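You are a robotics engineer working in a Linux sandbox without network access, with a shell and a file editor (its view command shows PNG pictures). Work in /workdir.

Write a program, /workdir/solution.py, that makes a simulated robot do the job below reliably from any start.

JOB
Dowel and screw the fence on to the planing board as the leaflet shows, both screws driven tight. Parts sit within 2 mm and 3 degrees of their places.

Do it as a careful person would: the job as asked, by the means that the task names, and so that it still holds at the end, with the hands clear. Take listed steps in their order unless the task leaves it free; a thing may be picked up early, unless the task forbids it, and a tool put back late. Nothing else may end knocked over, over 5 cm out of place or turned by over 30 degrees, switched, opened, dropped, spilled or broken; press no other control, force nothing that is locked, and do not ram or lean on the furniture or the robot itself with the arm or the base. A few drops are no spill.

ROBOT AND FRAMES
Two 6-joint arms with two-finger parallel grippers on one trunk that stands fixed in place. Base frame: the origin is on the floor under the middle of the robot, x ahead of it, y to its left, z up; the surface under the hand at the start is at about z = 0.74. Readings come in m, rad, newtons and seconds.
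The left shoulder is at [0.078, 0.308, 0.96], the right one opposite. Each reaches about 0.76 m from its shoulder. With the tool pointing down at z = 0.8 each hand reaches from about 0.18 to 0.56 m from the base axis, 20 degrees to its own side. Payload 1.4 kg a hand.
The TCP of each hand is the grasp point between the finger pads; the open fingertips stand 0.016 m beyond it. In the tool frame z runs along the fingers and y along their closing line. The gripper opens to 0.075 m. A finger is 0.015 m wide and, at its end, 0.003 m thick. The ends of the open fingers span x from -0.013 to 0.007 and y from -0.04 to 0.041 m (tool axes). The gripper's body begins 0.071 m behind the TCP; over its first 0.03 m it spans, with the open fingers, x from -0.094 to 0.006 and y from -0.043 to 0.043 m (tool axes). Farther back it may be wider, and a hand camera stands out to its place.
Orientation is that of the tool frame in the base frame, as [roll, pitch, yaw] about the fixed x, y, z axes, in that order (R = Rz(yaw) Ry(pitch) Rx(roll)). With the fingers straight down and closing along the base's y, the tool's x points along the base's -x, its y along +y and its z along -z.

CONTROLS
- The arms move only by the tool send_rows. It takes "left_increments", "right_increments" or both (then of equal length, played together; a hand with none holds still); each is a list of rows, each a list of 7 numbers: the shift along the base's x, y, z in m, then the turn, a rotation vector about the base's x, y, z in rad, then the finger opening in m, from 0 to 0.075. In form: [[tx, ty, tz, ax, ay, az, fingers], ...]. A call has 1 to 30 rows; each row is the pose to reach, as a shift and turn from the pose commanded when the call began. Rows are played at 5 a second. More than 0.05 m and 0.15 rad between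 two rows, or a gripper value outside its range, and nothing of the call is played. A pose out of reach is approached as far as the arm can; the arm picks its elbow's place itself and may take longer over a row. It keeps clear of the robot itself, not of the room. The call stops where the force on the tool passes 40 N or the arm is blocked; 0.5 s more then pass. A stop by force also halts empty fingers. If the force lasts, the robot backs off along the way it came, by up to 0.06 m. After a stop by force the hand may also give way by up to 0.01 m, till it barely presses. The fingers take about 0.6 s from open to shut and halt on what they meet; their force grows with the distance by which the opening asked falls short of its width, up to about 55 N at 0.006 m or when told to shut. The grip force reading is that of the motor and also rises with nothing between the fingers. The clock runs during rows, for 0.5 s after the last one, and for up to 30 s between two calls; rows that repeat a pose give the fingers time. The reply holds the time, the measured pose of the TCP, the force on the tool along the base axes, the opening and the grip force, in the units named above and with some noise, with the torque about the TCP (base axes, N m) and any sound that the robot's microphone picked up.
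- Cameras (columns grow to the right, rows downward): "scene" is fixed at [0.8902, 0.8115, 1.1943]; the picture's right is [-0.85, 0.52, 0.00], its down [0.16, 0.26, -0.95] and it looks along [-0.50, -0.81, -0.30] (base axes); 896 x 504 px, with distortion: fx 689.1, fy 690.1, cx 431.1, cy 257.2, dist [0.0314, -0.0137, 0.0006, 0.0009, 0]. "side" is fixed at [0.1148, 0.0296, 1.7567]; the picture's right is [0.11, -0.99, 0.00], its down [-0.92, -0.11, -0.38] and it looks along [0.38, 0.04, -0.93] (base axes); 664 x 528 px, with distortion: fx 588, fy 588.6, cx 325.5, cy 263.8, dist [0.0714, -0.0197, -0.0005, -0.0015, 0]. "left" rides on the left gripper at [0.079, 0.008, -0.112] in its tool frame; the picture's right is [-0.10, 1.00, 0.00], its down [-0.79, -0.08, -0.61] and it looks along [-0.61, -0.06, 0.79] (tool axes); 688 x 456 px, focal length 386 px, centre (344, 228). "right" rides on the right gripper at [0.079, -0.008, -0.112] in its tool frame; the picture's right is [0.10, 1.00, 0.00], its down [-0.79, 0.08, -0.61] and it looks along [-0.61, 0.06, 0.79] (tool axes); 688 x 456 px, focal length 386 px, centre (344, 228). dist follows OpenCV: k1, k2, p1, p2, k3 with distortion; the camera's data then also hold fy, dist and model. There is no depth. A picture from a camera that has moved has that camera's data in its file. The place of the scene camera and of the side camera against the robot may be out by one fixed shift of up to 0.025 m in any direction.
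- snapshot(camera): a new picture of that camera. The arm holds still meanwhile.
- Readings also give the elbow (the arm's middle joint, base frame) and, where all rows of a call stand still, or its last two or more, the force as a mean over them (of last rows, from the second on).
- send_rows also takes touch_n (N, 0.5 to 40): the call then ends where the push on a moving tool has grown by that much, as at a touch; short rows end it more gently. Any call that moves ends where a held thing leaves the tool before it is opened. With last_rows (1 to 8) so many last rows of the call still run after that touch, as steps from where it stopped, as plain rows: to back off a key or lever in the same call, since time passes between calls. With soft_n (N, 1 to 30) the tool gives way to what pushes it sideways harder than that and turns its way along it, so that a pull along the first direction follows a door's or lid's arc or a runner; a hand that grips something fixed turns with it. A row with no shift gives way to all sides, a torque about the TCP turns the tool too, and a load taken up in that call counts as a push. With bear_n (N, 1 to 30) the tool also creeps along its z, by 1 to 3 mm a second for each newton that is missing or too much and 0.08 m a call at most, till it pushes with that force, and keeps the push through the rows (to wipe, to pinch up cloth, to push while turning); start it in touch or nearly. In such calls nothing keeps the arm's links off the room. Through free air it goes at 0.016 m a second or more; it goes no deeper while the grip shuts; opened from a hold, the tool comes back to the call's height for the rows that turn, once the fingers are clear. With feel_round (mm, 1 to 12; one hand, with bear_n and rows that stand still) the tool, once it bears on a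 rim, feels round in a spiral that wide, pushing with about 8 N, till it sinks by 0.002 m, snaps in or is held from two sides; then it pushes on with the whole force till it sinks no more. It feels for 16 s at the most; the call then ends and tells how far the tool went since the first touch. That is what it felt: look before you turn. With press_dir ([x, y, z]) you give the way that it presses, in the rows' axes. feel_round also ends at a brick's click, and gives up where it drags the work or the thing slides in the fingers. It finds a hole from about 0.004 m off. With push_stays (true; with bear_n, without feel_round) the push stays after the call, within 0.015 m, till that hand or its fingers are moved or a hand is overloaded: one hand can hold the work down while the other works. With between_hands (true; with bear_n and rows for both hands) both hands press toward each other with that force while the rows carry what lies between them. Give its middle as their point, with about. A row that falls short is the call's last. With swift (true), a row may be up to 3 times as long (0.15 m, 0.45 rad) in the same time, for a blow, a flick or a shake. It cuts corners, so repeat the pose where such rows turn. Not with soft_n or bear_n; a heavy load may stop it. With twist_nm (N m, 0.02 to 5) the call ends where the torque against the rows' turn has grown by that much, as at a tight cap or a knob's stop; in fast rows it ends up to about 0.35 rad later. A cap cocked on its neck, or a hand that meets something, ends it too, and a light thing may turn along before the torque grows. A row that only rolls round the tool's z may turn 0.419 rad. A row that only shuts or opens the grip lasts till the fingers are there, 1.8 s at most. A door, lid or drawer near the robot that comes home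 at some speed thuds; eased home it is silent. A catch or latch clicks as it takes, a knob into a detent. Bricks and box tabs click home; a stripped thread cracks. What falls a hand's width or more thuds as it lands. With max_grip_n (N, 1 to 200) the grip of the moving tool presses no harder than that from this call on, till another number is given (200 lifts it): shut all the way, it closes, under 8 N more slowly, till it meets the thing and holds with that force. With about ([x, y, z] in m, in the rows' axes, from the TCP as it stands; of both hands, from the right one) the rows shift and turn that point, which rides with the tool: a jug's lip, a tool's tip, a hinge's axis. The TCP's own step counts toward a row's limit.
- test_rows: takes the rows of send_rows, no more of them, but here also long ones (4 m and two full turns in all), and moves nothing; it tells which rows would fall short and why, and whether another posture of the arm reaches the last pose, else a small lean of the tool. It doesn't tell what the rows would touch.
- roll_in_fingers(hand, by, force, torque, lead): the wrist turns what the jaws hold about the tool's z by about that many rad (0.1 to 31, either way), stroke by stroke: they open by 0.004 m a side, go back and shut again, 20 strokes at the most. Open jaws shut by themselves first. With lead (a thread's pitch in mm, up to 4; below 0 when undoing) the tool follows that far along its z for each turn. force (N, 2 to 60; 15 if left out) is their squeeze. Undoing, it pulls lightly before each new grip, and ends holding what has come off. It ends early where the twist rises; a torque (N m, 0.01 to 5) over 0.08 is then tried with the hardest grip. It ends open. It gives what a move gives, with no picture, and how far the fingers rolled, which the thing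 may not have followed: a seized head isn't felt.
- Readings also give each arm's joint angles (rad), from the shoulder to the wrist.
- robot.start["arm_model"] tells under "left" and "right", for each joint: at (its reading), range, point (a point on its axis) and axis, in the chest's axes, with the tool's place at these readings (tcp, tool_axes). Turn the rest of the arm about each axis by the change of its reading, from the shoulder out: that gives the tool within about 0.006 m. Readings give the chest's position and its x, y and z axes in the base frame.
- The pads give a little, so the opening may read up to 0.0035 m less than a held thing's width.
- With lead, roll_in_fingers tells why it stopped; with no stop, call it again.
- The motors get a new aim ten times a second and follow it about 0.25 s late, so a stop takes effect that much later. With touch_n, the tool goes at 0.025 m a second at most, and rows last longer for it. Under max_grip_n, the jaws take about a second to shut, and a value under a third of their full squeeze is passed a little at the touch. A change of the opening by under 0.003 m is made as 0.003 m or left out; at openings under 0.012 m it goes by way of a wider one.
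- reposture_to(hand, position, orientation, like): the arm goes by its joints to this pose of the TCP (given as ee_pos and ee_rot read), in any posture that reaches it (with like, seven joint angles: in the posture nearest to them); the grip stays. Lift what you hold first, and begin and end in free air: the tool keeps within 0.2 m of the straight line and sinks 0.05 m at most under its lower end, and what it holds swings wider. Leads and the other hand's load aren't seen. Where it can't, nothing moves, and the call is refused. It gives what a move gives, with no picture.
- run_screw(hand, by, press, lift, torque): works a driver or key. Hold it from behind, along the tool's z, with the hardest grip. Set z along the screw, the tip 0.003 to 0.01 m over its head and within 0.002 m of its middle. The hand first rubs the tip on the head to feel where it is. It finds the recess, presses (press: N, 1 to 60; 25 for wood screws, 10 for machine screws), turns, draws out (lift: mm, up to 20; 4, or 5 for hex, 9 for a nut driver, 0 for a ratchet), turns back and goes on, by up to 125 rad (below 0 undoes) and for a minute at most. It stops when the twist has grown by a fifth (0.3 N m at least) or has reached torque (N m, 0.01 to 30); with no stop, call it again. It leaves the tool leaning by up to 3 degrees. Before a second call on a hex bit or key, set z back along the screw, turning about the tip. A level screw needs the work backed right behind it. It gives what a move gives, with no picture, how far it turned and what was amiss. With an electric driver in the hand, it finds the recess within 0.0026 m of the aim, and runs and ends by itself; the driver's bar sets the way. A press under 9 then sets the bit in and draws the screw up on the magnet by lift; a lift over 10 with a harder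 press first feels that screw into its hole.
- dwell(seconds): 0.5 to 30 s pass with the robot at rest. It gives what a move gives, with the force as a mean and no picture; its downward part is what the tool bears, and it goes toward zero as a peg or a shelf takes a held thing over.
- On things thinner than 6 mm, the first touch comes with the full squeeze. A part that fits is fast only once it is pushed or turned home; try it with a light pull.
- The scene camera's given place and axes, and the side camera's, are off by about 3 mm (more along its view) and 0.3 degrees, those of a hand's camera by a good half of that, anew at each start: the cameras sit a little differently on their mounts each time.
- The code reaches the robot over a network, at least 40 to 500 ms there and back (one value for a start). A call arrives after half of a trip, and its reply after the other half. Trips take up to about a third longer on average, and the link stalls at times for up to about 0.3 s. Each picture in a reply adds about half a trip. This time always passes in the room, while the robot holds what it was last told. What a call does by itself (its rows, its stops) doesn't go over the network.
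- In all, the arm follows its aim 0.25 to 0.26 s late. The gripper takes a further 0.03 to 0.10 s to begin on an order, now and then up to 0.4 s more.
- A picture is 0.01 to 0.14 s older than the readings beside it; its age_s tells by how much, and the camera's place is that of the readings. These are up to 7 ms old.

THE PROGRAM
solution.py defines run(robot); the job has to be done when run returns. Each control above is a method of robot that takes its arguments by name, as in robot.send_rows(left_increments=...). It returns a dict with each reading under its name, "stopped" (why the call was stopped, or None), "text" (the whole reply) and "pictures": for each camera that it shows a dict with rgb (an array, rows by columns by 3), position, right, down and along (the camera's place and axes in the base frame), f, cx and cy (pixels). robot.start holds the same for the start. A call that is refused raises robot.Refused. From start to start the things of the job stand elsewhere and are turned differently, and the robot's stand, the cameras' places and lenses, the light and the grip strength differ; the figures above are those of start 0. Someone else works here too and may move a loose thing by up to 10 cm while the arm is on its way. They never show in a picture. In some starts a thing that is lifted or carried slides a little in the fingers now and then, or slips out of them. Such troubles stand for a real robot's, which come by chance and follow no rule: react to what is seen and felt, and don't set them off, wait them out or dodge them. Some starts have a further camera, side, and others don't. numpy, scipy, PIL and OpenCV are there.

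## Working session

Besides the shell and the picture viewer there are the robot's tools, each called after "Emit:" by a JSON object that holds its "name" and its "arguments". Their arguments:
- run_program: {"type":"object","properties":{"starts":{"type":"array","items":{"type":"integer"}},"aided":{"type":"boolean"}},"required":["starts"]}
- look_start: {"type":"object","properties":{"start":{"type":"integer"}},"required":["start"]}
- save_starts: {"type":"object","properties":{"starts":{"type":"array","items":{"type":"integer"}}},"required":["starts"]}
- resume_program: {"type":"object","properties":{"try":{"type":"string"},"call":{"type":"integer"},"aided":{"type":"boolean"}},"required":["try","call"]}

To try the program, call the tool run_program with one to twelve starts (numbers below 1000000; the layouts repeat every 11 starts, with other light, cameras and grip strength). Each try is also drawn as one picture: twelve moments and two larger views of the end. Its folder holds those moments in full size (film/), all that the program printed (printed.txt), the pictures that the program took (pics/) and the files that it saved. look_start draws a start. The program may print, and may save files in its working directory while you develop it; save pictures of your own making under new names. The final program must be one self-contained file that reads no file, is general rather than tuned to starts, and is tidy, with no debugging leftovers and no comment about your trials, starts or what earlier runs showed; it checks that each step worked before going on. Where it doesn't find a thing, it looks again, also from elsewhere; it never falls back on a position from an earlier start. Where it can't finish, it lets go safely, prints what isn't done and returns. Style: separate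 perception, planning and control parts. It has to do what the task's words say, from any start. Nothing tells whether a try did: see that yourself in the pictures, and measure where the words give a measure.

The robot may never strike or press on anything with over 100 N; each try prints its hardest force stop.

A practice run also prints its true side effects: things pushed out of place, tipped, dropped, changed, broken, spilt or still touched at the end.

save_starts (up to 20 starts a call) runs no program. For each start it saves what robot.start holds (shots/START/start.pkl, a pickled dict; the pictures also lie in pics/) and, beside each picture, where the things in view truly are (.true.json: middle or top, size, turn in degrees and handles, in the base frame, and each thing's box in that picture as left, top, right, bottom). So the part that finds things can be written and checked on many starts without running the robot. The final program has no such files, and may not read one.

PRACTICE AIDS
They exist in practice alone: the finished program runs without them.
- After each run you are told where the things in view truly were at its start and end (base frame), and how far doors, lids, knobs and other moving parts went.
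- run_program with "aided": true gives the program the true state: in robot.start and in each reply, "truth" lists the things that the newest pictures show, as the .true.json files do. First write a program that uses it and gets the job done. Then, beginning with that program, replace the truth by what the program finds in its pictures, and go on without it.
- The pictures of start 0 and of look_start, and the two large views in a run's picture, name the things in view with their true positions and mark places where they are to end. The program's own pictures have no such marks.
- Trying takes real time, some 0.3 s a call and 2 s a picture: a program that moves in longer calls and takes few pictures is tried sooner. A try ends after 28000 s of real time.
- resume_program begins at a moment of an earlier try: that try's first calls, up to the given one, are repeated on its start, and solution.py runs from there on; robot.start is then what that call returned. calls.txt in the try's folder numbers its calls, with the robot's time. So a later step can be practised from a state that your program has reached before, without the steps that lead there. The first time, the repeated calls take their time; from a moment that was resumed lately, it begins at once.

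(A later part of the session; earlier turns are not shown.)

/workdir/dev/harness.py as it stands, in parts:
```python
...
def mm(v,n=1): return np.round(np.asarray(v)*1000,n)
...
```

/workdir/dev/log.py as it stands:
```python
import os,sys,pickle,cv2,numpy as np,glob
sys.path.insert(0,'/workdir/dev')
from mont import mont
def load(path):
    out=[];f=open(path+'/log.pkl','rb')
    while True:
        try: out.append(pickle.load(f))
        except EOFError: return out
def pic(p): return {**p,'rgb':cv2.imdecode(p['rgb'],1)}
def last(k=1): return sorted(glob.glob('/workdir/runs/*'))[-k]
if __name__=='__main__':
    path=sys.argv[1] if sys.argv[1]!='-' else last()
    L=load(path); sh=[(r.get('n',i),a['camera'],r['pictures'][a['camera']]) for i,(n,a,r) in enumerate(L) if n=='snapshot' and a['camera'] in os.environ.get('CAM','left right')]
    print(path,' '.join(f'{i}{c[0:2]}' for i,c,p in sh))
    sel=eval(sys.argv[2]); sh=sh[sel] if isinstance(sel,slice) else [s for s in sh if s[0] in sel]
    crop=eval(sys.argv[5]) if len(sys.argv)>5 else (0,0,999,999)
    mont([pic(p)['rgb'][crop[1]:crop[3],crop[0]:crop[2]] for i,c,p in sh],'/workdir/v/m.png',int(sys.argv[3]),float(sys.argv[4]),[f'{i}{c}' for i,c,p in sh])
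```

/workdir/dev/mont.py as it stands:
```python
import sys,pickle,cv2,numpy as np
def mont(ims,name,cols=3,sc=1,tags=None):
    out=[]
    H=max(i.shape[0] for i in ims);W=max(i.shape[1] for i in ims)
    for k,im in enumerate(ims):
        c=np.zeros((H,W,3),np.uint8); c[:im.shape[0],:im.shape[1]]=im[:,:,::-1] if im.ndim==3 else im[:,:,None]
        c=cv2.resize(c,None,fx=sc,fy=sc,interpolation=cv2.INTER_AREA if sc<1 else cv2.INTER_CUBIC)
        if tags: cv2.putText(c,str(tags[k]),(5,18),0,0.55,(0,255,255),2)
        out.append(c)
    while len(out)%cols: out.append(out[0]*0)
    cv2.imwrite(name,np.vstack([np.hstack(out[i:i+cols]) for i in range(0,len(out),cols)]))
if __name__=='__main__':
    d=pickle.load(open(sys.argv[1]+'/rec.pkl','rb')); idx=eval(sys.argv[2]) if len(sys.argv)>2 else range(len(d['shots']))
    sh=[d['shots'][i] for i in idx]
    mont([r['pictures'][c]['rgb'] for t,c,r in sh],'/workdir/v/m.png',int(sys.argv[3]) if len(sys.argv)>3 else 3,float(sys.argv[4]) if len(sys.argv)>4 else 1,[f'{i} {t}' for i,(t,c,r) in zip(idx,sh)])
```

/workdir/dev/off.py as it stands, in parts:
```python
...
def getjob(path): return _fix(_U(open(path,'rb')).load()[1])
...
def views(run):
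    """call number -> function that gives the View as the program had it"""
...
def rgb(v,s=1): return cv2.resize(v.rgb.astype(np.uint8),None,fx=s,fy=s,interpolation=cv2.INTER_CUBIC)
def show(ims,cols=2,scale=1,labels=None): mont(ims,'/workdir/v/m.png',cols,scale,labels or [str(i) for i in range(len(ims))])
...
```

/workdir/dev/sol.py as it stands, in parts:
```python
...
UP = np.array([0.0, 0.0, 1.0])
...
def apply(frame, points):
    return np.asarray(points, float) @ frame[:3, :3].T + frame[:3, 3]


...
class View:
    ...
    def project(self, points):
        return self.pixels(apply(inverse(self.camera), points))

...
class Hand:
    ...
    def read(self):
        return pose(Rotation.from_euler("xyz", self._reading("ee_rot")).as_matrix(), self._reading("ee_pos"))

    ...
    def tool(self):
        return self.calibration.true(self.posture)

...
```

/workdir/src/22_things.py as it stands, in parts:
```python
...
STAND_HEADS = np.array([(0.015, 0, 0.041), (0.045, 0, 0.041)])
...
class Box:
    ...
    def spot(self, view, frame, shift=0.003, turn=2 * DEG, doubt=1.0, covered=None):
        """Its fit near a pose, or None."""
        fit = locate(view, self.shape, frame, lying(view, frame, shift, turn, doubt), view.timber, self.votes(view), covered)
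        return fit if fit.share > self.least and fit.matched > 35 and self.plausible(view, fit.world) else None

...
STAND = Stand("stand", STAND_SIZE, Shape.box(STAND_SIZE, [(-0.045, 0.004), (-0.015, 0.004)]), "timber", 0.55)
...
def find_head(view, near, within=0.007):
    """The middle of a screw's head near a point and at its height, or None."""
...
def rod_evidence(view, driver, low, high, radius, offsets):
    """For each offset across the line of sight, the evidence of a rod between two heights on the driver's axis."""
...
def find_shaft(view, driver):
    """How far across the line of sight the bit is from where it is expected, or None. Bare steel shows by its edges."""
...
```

```bash
cd /workdir; W=200 dev/n 042; ls runs/042_start0 | head -30
```

```text
388 in hand [-1.1 0.1 1.3] [0.8 0.1 150.2]
394 CHECKPOINT driver
395 in hand [0.8 -0.2 -0.7] [0.8 0 150.6]
397 in hand [1 0.1 -1.5] [1.7 -0.2 150.4]
399 in hand [0.4 -0 -0.3] [1.5 -0.3 150.6]
401 shaft 0.6
401 outlook -3.0 0.41 True
404 shaft 0.75
404 outlook -93.0 0.29 True
404 aim [-2.7 -1.9]
407 in hand [0.2 0.2 -0.7] [1.6 -0.5 150.2]
408 above [-0.2 0 4.4] [0.1 0.1 0.2] F -2.6 [0.05, -0.05, -0.04] | sh [444 82 785] [0.0, 0.0] 0.1 | sc [443 83 763] 11.0 2
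410 down [0.2 1.6 -0.1] [0.4 -0.4 0.2] F -2.3 [-0.04, 0.11, -0.03] | sh [444 83 781] [-0.01, 0.0] 0.1 | sc [444 83 763] 16.0 2
412 2 [-0.1 -1 -1] [0 -0.1 -0] F -0.6 [-0.01, -0.02, -0.04] | sh [443 82 778] [0.0, 0.01] 0.1 | sc [443 82 763] 43.0 1
414 4 [1.5 1.3 0.2] [0.3 -0.3 0.1] F 0.3 [-0.01, -0.03, -0.05] | sh [445 83 778] [-0.01, 0.0] 0.1 | sc [444 82 763] 42.0 2
416 6 [1 -0.4 0.6] [-0 -0.4 0.2] F 2.7 [0.06, -0.02, 0.05] | sh [445 82 778] [-0.01, 0.01] -46.0 | sc [444 82 763] 2.0 2
418 7 [0 0.9 0.3] [-0.1 -0.3 0.4] F 2.8 [0.06, -0.07, 0.03] | sh [445 83 778] [-0.01, 0.01] -232.4 | sc [444 83 763] 176.0 2
427 in hand [-0.3 -0.5 0.4] [1.6 -0.1 150.3]
429 up [-0.2 1.4 46.8] [0 0.4 0.9] F -2.1 [-0.01, -0.01, -0.03] | sh [443 85 828] [0.0, 0.0] -354.1 | sc [443 85 812] 54.0 0
429 CHECKPOINT screw0
431 in hand [0.2 -0.4 0.5] [1.4 -0.1 150.8]
433 in hand [2.1 0.2 8.9] [0.8 -0.6 156.5]
435 in hand [-0 -0.1 -0.3] [0.8 -0.6 156.3]
437 shaft 0.79
437 outlook -97.0 0.41 True
439 shaft 0.67
439 outlook -25.0 0.34 True
439 aim [-2.2 -0.7]
445 in hand [0.6 0.4 -0.8] [0.7 -1 156.6]
446 above [0.8 0.3 0.4] [0.1 -0.1 0.1] F -3.6 [0.01, 0.04, -0.03] | sh [463 -265 826] [0.0, 0.0] -354.1 | sc [463 -265 810] 83.0 0
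451 in [-0.5 -0.4 -29.2] [-0.2 0.2 0.2] F -2.8 [0.01, 0.03, 0.05] | sh [461 -266 796] [0.0, 0.01] -354.1 | sc [461 -266 780] 84.0 2
454 3 [0.7 0.3 -1.3] [-0.1 0 -0] F 0.4 [0.0, 0.01, 0.02] | sh [461 -266 795] [0.0, 0.01] -354.1 | sc [461 -266 779] 80.0 1
454
456 6 [0.7 0.3 0] [-0.1 -0.1 0] F 3.5 [-0.01, 0.06, 0.05] | sh [462 -266 795] [0.0, 0.01] -388.0 | sc [462 -266 779] 50.0 1
456
458 10 [0.9 -0.7 -0] [-0.2 -0.3 0.3] F 3.2 [0.19, 0.04, 0.11] | sh [462 -266 794] [0.0, 0.01] -482.6 | sc [461 -266 779] -44.0 1
458
460 14 [0.4 0.1 -1.3] [-0.2 -0.2 0.3] F 7.2 [0.19, 0.04, 0.13] | sh [461 -266 792] [0.0, 0.01] -863.6 | sc [461 -266 777] -65.0 0
460
462 17 [0.3 -0.5 -2.2] [-0.3 -0.3 0.4] F 10.1 [0.22, 0.02, 0.17] | sh [461 -266 790] [0.0, 0.01] -1346.2 | sc [461 -266 774] 173.0 0
462
464 20 [0.8 -0.3 -2.7] [-0.3 -0.4 0.6] F 13.8 [0.15, 0.12, 0.26] | sh [461 -266 787] [0.0, 0.01] -2004.6 | sc [461 -266 771] -125.0 0
464
466 22 [0.3 -0.4 -3.1] [-0.4 -0.4 0.5] F 15.9 [0.1, 0.11, 0.27] | sh [461 -266 783] [0.0, 0.01] -2620.6 | sc [461 -266 768] -20.0 0
466
468 22 [0.1 0.2 -0.5] [-0.3 -0.4 0.6] F 18.8 [-0.11, 0.18, 0.47] | sh [461 -266 783] [0.0, 0.01] -2629.3 | sc [461 -266 768] -28.0 0
468
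470 22 [0 -0.1 0.1] [-0.4 -0.6 0.7] F 18.7 [-0.05, 0.14, 0.45] | sh [461 -266 783] [0.0, 0.01] -2631.1 | sc [461 -266 768] -29.0 0
470
472 24 [0.4 0.1 0] [-0.3 -0.7 0.9] F 22.1 [-0.15, 0.19, 0.54] | sh [461 -266 783] [0.0, 0.01] -2635.7 | sc [461 -266 768] -33.0 0
472
474 24 [-0.1 -0.4 -0] [-0.4 -0.7 0.7] F 21.7 [-0.12, 0.22, 0.57] | sh [461 -266 783] [-0.01, 0.01] -2639.0 | sc [461 -266 768] -36.0 0
474
476 24 [0.1 0.1 -0.2] [-0.4 -0.8 0.8] F 20.8 [-0.12, 0.17, 0.52] | sh [461 -266 783] [-0.01, 0.01] -2640.4 | sc [461 -266 768] -36.0 0
476
478 24 [0.1 -0.5 -0.1] [-0.5 -0.6 0.8] F 20.9 [-0.13, 0.17, 0.48] | sh [461 -266 783] [0.0, 0.01] -2641.8 | sc [461 -266 768] -37.0 0
478
480 10 [-1.8 1.2 -0.6] [-0.2 -0.1 0.4] F 5.2 [0.07, 0.1, 0.16] | sh [461 -266 783] [0.0, 0.01] -2642.0 | sc [461 -266 768] -37.0 0
482 2 [-2.2 -0.1 -0.6] [-0.2 0.3 0.1] F -1.7 [0.05, 0.0, 0.01] | sh [461 -266 783] [0.0, 0.01] -2642.0 | sc [461 -266 768] -37.0 0
485 CHECKPOINT driven0
487 in hand [-0.2 0.3 -0.1] [0.8 -0.9 156.3]
489 in hand [-0.3 -0.7 0.2] [0.3 -0.1 156.3]
491 in hand [0.4 -0.5 -0.1] [0.7 -0.1 156.8]
493 shaft 0.58
493 outlook -15.0 0.4 True
495 shaft 0.73
495 outlook -90.0 0.29 True
495 aim [-0.9 -2.1]
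498 in hand [-0.2 -0.8 -0.7] [0.6 -0.1 156]
499 above [0.5 0.5 5.1] [0.2 -0.1 0.1] F -3.6 [-0.01, -0.01, 0.0] | sh [476 86 786] [0.0, 0.01] -2642.0 | sc [474 88 763] 11.0 2
501 down [-0.9 2 -0.2] [0.2 -0.3 0.2] F -2.5 [0.0, 0.02, 0.03] | sh [475 87 781] [-0.01, 0.0] -2642.0 | sc [475 88 763] 10.0 1
503 2 [0.1 -0.8 -1.4] [0.1 -0.1 -0] F -1.8 [-0.04, 0.01, 0.04] | sh [474 86 778] [0.0, 0.01] -2642.0 | sc [474 87 763] 12.0 2
505 4 [0.4 1 1.1] [0.2 -0.1 0.1] F 1.5 [0.04, -0.04, 0.03] | sh [474 86 778] [0.0, 0.0] -2641.9 | sc [474 87 763] 16.0 2
507 6 [0.6 0.3 0.1] [0.2 -0.1 0] F 3.0 [0.04, 0.01, -0.01] | sh [474 86 778] [0.0, 0.0] -2641.9 | sc [474 87 763] 16.0 2
509 7 [1.5 0.6 0.6] [0.2 -0.5 0.2] F 4.3 [-0.1, 0.05, 0.01] | sh [475 87 778] [0.0, 0.01] -2792.1 | sc [475 87 763] -134.0 2
517 in hand [-0.2 -0.6 -0.3] [0.7 -0.5 156.2]
519 up [0.7 2.2 49.2] [0.1 -0 0.8] F -3.0 [0.0, -0.04, 0.0] | sh [477 88 830] [-0.01, 0.01] -2935.5 | sc [477 88 814] 80.0 0
519 CHECKPOINT screw1
521 in hand [-0 -0.6 -0.3] [0.8 -0.3 156.3]
523 in hand [1.9 0 1.7] [1 -0.8 159]
525 in hand [-0.7 -0.2 0.3] [0.5 -0.7 158.6]
527 shaft 0.64
527 outlook -15.0 0.46 True
529 shaft 0.71
529 outlook -88.0 0.43 True
529 aim [-4.3 1.1]
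534 in hand [-0.6 -0.1 -0.1] [0.8 -0.8 158.4]
535 above [-0.9 0.3 -0] [0.1 0.3 0.1] F -3.1 [0.01, -0.01, 0.01] | sh [500 -261 826] [0.0, 0.0] -2935.5 | sc [500 -261 810] 109.0 0
540 in [0.6 -0.2 -30.3] [-0 -0.2 0.1] F -2.2 [-0.02, -0.03, 0.02] | sh [501 -261 795] [-0.01, 0.0] -2935.5 | sc [501 -261 780] 113.0 2
543 3 [0.1 -0.5 -0.1] [-0.1 -0.1 -0.1] F -0.9 [0.02, -0.01, 0.0] | sh [501 -262 795] [0.0, 0.0] -2935.5 | sc [501 -262 779] 112.0 1
543
545 6 [0.4 -0.1 -0.1] [-0.1 -0.1 -0] F 1.8 [0.08, 0.03, 0.05] | sh [501 -262 795] [0.0, 0.0] -2965.9 | sc [501 -262 779] 82.0 1
545
547 10 [1.1 -0.3 -0] [-0.2 -0.4 0] F 4.1 [0.18, 0.0, 0.08] | sh [501 -262 794] [0.0, 0.0] -3091.1 | sc [501 -262 779] -43.0 1
547
549 14 [0.9 -0.6 -1.4] [-0.3 -0.3 0.1] F 7.2 [0.21, -0.01, 0.12] | sh [501 -262 792] [0.0, 0.01] -3411.3 | sc [501 -262 777] -3.0 0
549
551 17 [0.9 -0.6 -1.8] [-0.4 -0.6 0.5] F 11.1 [0.2, -0.02, 0.15] | sh [501 -262 790] [0.0, 0.01] -3902.3 | sc [501 -262 774] -134.0 0
551
553 20 [0.1 0.1 -3] [-0.4 -0.4 0.7] F 13.2 [0.13, 0.04, 0.19] | sh [501 -262 787] [0.0, 0.01] -4536.3 | sc [501 -262 771] -47.0 0
553
555 22 [0.5 -0.4 -2.9] [-0.5 -0.5 0.7] F 15.5 [0.11, 0.1, 0.29] | sh [501 -262 784] [0.0, 0.01] -5169.4 | sc [501 -262 768] 41.0 0
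555
557 22 [-0.2 -0.3 -1.1] [-0.5 -0.5 0.5] F 18.0 [-0.06, 0.13, 0.47] | sh [501 -262 783] [0.0, 0.01] -5210.7 | sc [501 -262 768] 0.0 0
557
559 22 [-0 0.1 -0] [-0.5 -0.4 0.6] F 18.9 [-0.09, 0.13, 0.5] | sh [501 -262 783] [0.0, 0.01] -5212.6 | sc [501 -262 768] -1.0 0
559
561 24 [2.3 -0.9 1.4] [-0.8 -1.1 0.9] F 21.7 [-0.09, 0.18, 0.54] | sh [501 -262 783] [-0.01, 0.01] -5216.7 | sc [501 -262 768] -5.0 0
561
563 24 [-1.8 0.5 -1] [-0.6 -0.4 0.7] F 21.4 [-0.09, 0.21, 0.52] | sh [501 -262 783] [0.0, 0.01] -5217.7 | sc [501 -262 768] -5.0 0
563
565 24 [0.1 -0.2 -0.1] [-0.7 -0.7 0.7] F 21.8 [-0.15, 0.23, 0.52] | sh [501 -262 783] [-0.01, 0.01] -5219.4 | sc [501 -262 768] -6.0 0
565
567 24 [-0.4 0 -0.3] [-0.6 -0.6 0.8] F 22.2 [-0.09, 0.2, 0.57] | sh [501 -262 783] [-0.01, 0.01] -5220.9 | sc [501 -262 768] -6.0 0
567
569 10 [-1.7 1.8 -0.3] [-0.2 -0 0.6] F 6.1 [-0.03, 0.08, 0.3] | sh [501 -262 783] [0.0, 0.01] -5221.3 | sc [501 -262 768] -6.0 0
571 2 [-0.9 0.1 -0.7] [-0.2 0 0.1] F -2.4 [0.08, -0.01, 0.0] | sh [501 -262 783] [0.0, 0.0] -5221.3 | sc [501 -262 768] -6.0 0
574 CHECKPOINT driven1
576 in hand [-0.3 -0.1 -0.1] [0.6 -0.8 158.7]
578 in hand [-1.1 -1.1 0.8] [0.2 0.2 158.5]
580 in hand [0 -0 0.3] [-0 0.3 158.6]
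585 in hand [0.8 0.6 0.3] [-0.1 -0.5 159.3]
586 above [0 -0.3 -1.2] [0.1 -0.2 -0.2] F -2.6 [0.01, 0.05, 0.03] | sh [570 -368 816] [-0.01, 0.0] -5221.3 | sc [501 -262 768] -6.0 0
590 down [0.4 -0.1 -10.1] [0.1 -0.1 -0.1] F 3.5 [0.03, 0.82, 0.03] | sh [570 -368 808] [0.0, 0.0] -5221.3 | sc [501 -262 768] -6.0 0
597 in hand [0.7 -0.7 -0.1] [0.6 0.9 159]
598 above [0.2 -0 0.5] [0 -0 0.1] F -4.8 [0.03, -0.09, 0.01] | sh [570 -369 818] [0.0, 0.0] -5221.3 | sc [501 -262 768] -6.0 0
602 down [0.8 -0.4 -10.5] [-0.1 -0.5 0] F 1.4 [0.03, 0.51, 0.0] | sh [570 -369 808] [-0.01, 0.0] -5221.3 | sc [501 -262 768] -6.0 0
607 in hand [0.8 -1 -0.2] [0.6 1.4 159]
612 in hand [-1 1 -0.1] [0.3 0.2 158.1]
613 in hand [0.1 -0 -0.1] [0.3 0.2 158.1]
614 above [-0.2 0.7 -0.5] [-0.1 0 0] F -3.5 [0.04, 0.04, 0.04] | sh [573 -368 818] [0.0, 0.0] -5221.3 | sc [501 -262 768] -6.0 0
619 down [7.2 -2 -8.9] [-0.3 -1.4 -0.1] F -1.8 [-0.02, 0.03, -0.06] | sh [581 -370 810] [-0.03, 0.01] -5221.2 | sc [501 -262 768] -6.0 0
628 in hand [-0 -0.1 0] [0.2 0.3 158.1]
629 above [-0.5 0.2 -0.4] [0.1 0.2 -0.2] F -2.3 [0.01, -0.04, -0.02] | sh [571 -366 818] [0.0, 0.0] -5221.2 | sc [501 -262 768] -6.0 0
633 down [-0 0.6 -9.5] [-0 -0.3 -0.1] F 2.0 [0.02, 0.64, -0.06] | sh [571 -367 809] [-0.01, 0.0] -5220.7 | sc [501 -262 768] -6.0 0
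643 in hand [0.8 0.3 0.3] [0.1 -0.1 158.9]
644 above [0.5 0.2 0] [0.1 -0.1 0.1] F -2.8 [0.0, 0.01, -0.04] | sh [569 -366 818] [0.0, 0.0] -5220.7 | sc [501 -262 768] -6.0 0
649 down [1.1 -1.1 -12.7] [-0.1 0 0.1] F -2.5 [-0.09, 0.05, -0.03] | sh [570 -368 805] [0.0, 0.01] -5221.1 | sc [501 -262 768] -6.0 0
654 in [1 -1.8 -70.8] [0 -0.1 0] F -1.6 [-0.02, 0.03, -0.06] | sh [567 -370 746] [0.01, 0.0] -5246.3 | sc [501 -262 768] -6.0 0
663 T fence [0.481, -0.264, 0.775] y-174.0 t0 | screw [0.461, -0.265, 0.768] y-37.0 t0 | screw [0.501, -0.262, 0.768] y-6.0 t0 | shaft [0.567, -0.37, 0.746] y-5245.9 t[0.02, 0.01, 1.0]
calls.txt
driven0.pkl
driven1.pkl
driver.pkl
film
film.png
log.pkl
notes.txt
pics
printed.txt
screw0.pkl
screw1.pkl
solution.py
views.pkl
```

```bash
cd /workdir; python3 dev/log.py runs/042_start0 "slice(0,0)" 1 1 2>/dev/null | head -3; python3 - <<'E'
import sys; sys.path.insert(0,'dev')
from log import load
for run in ('041','042'):
    L=load(f'/workdir/runs/{run}_start0')
    print(run,[r['n'] for n,a,r in L if n=='snapshot' and a['camera']=='left'])
E
```

```text
runs/042_start0 382ri 384ri 388ri 395ri 397ri 399ri 401le 404le 407ri 427ri 428le 431ri 433ri 435ri 437le 439le 445ri 452le 485le 487ri 489ri 491ri 493le 495le 498ri 517ri 518le 521ri 523ri 525ri 527le 529le 534ri 541le 574le 576ri 578ri 580ri 585ri 597ri 607ri 612ri 613ri 628ri 643ri 661ri
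041 [402, 405, 420, 426, 429, 445, 469, 475, 478, 500, 506, 509, 526, 545, 555, 557, 571, 602, 605]
042 [401, 404, 428, 437, 439, 452, 485, 493, 495, 518, 527, 529, 541, 574]
```

```bash
cd /workdir; cat > dev/t1.py <<'E'
exec(open('/workdir/dev/off.py').read())
ims=[];lab=[]
job=getjob('/workdir/runs/042_start0/screw0.pkl'); stand=job.crew.scene[STAND]
for run,calls in (('041',(420,445,469,500,526,545)),('042',(428,518))):
    V=views(f'/workdir/runs/{run}_start0')
    for c in calls:
        v=V[c]()
        fit=STAND.spot(v,stand)
        fr=fit.world if fit else stand
        heads=apply(fr,STAND_HEADS)
        print(run,c,fit and (fit.matched,fit.expected),[None if (h:=find_head(v,p,0.003)) is None else mm(h-p) for p in heads])
        px=v.project(heads.mean(0)+UP*0.025).astype(int)
        im=rgb(v,1)
        im=np.pad(im,((120,120),(120,120),(0,0)))[px[1]+120-90:px[1]+120+90,px[0]+120-80:px[0]+120+80]
        ims.append(cv2.resize(im,None,fx=2,fy=2,interpolation=cv2.INTER_CUBIC)); lab.append(f'{run} {c}')
show(ims,4,1,lab)
E
python3 dev/t1.py
```

```text
041 420 (115, 121) [array([0.8, 0.9, 0. ]), array([0.5, 0.5, 0. ])]
041 445 (115, 121) [array([-0.4,  0.3,  0. ]), array([-0.1, -0.4,  0. ])]
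041 469 (115, 121) [array([-0.7,  0.5,  0. ]), array([-0.1, -0.3,  0. ])]
041 500 (113, 121) [array([0.7, 0.9, 0. ]), array([-0.1, -0.3,  0. ])]
041 526 (113, 121) [array([-0.4,  0.8,  0. ]), array([0.5, 0.5, 0. ])]
041 545 (114, 121) [None, array([-0.8, -0.8,  0. ])]
042 428 (117, 121) [None, array([ 0.9, -1.4,  0. ])]
042 518 None [None, None]
```

View /workdir/v/m.png

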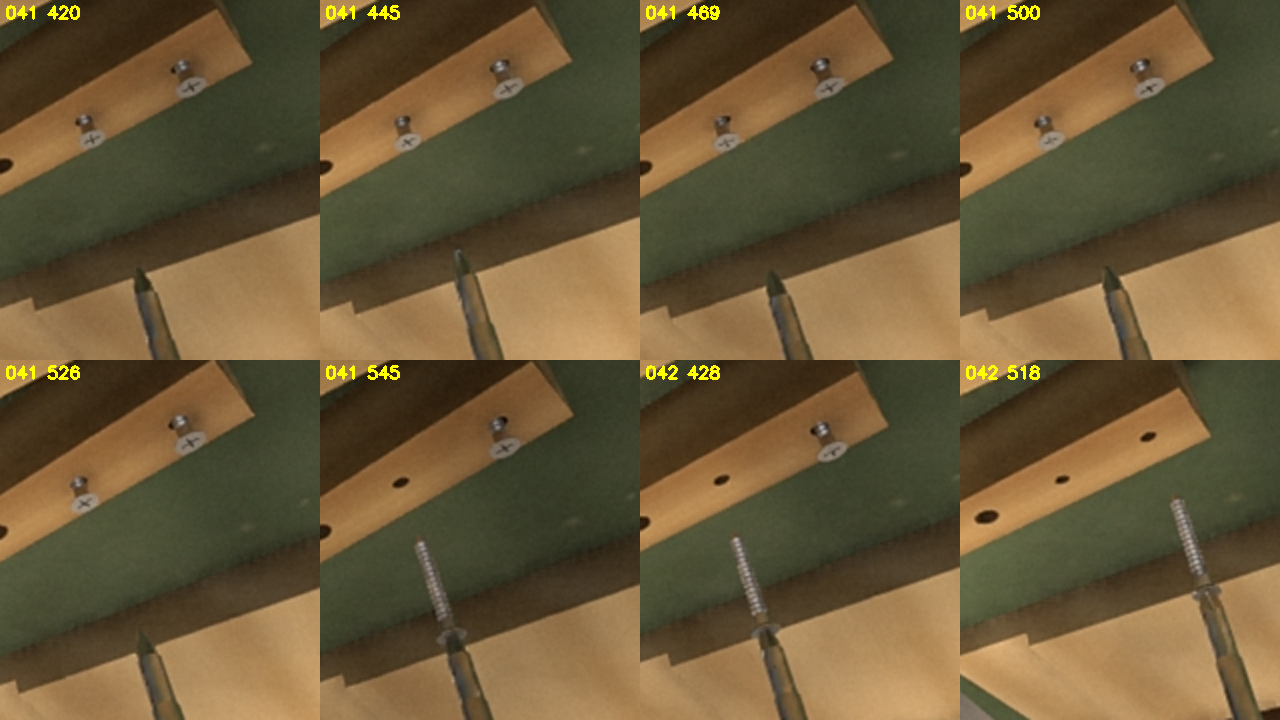

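```bash
cd /workdir; cat > dev/t1.py <<'E'
exec(open('/workdir/dev/off.py').read())
def note(*a): pass
for run,calls in (('041',(402,405,420,426,429,445,469,500,526,545,555,557)),('042',(401,404,428,437,439,485,493,495,518,527,529,574))):
    V=views(f'/workdir/runs/{run}_start0')
    for c in calls:
        v=V[c]()
        # right tool at that time
        rs=[k for k in V if k<c]
        L=None
        for k in sorted(rs)[::-1]:
            w=V[k]()
            if w.side=='right': break
        drv=w.tool@w.held
        off=find_shaft(v,drv)
        if off is None: print(run,c,None); continue
        o=off+np.linspace(-.01,.01,101)
        out=[]
        for r in (.0015,.0018,.002,.0022):
            e=rod_evidence(v,drv,-.03,-.008,r,o); e2=e*(np.abs(o-off)<.003)
            out.append((round(float(e2.max()),2),float(mm(o[np.argmax(e2)]-off))))
        print(run,c,k,mm(drv[2,3]),mm(off),out)
E
python3 dev/t1.py
```

```text
041 402 400 799.8 1.7 [(0.31, 0.2), (0.31, -2.6), (0.32, -2.8), (0.33, -2.6)]
041 405 400 799.8 2.7 [(0.35, -2.0), (0.37, -2.2), (0.38, -2.6), (0.4, -2.6)]
041 420 419 829.7 3.0 [(0.15, -2.4), (0.19, -2.8), (0.17, -1.4), (0.17, -1.6)]
041 426 423 799.2 1.3 [(0.3, 2.0), (0.24, 2.8), (0.23, 2.8), (0.21, 2.8)]
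041 429 423 799.2 3.0 [(0.25, -1.8), (0.25, -2.2), (0.24, 1.6), (0.24, 1.8)]
041 445 444 830.5 4.2 [(0.17, -1.2), (0.17, -1.2), (0.18, -1.8), (0.2, -1.6)]
041 469 468 830.3 2.4 [(0.16, -2.0), (0.15, -1.8), (0.15, -0.6), (0.16, -0.4)]
041 500 499 830.9 3.6 [(0.16, -0.4), (0.15, 2.6), (0.15, 2.8), (0.15, -1.6)]
041 526 525 829.7 3.7 [(0.14, 0.4), (0.14, 0.4), (0.14, 0.6), (0.14, 1.6)]
041 545 544 826.8 2.7 [(0.78, 0.2), (0.79, 0.6), (0.77, 0.6), (0.73, 0.4)]
041 555 553 834.8 2.9 [(0.76, -0.8), (0.66, -0.2), (0.62, -0.2), (0.55, -0.4)]
041 557 553 834.8 1.7 [(0.76, 0.6), (0.77, 0.2), (0.77, 0.2), (0.75, 0.2)]
042 401 399 799.3 1.3 [(0.28, 2.8), (0.29, -0.6), (0.3, -0.4), (0.3, -0.4)]
042 404 399 799.3 2.8 [(0.34, -2.0), (0.37, -2.6), (0.38, -2.6), (0.38, -2.8)]
042 428 427 827.8 2.4 [(0.76, 0.0), (0.76, 0.4), (0.75, 0.4), (0.73, 0.4)]
042 437 435 833.5 2.6 [(0.74, -0.6), (0.6, 0.2), (0.59, 0.0), (0.55, 0.0)]
042 439 435 833.5 0.7 [(0.77, -0.4), (0.78, -0.8), (0.77, -0.8), (0.75, -0.6)]
042 485 445 826.4 2.0 [(0.27, -2.8), (0.28, 2.0), (0.26, 1.8), (0.27, 1.6)]
042 493 491 799.5 1.8 [(0.28, -0.8), (0.35, -1.0), (0.38, -1.2), (0.4, -1.2)]
042 495 491 799.5 2.1 [(0.39, -2.2), (0.4, -2.4), (0.4, -2.4), (0.39, -1.6)]
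042 518 517 830.2 3.6 [(0.77, 0.0), (0.77, 0.6), (0.78, 0.6), (0.77, 0.6)]
042 527 525 831.7 1.2 [(0.77, -0.2), (0.69, -0.4), (0.64, 0.4), (0.59, 0.0)]
042 529 525 831.7 3.5 [(0.74, -0.8), (0.64, 0.6), (0.65, 0.4), (0.7, 1.2)]
042 574 534 826.0 4.0 [(0.14, -1.6), (0.19, 2.8), (0.2, 2.8), (0.21, 2.8)]
```

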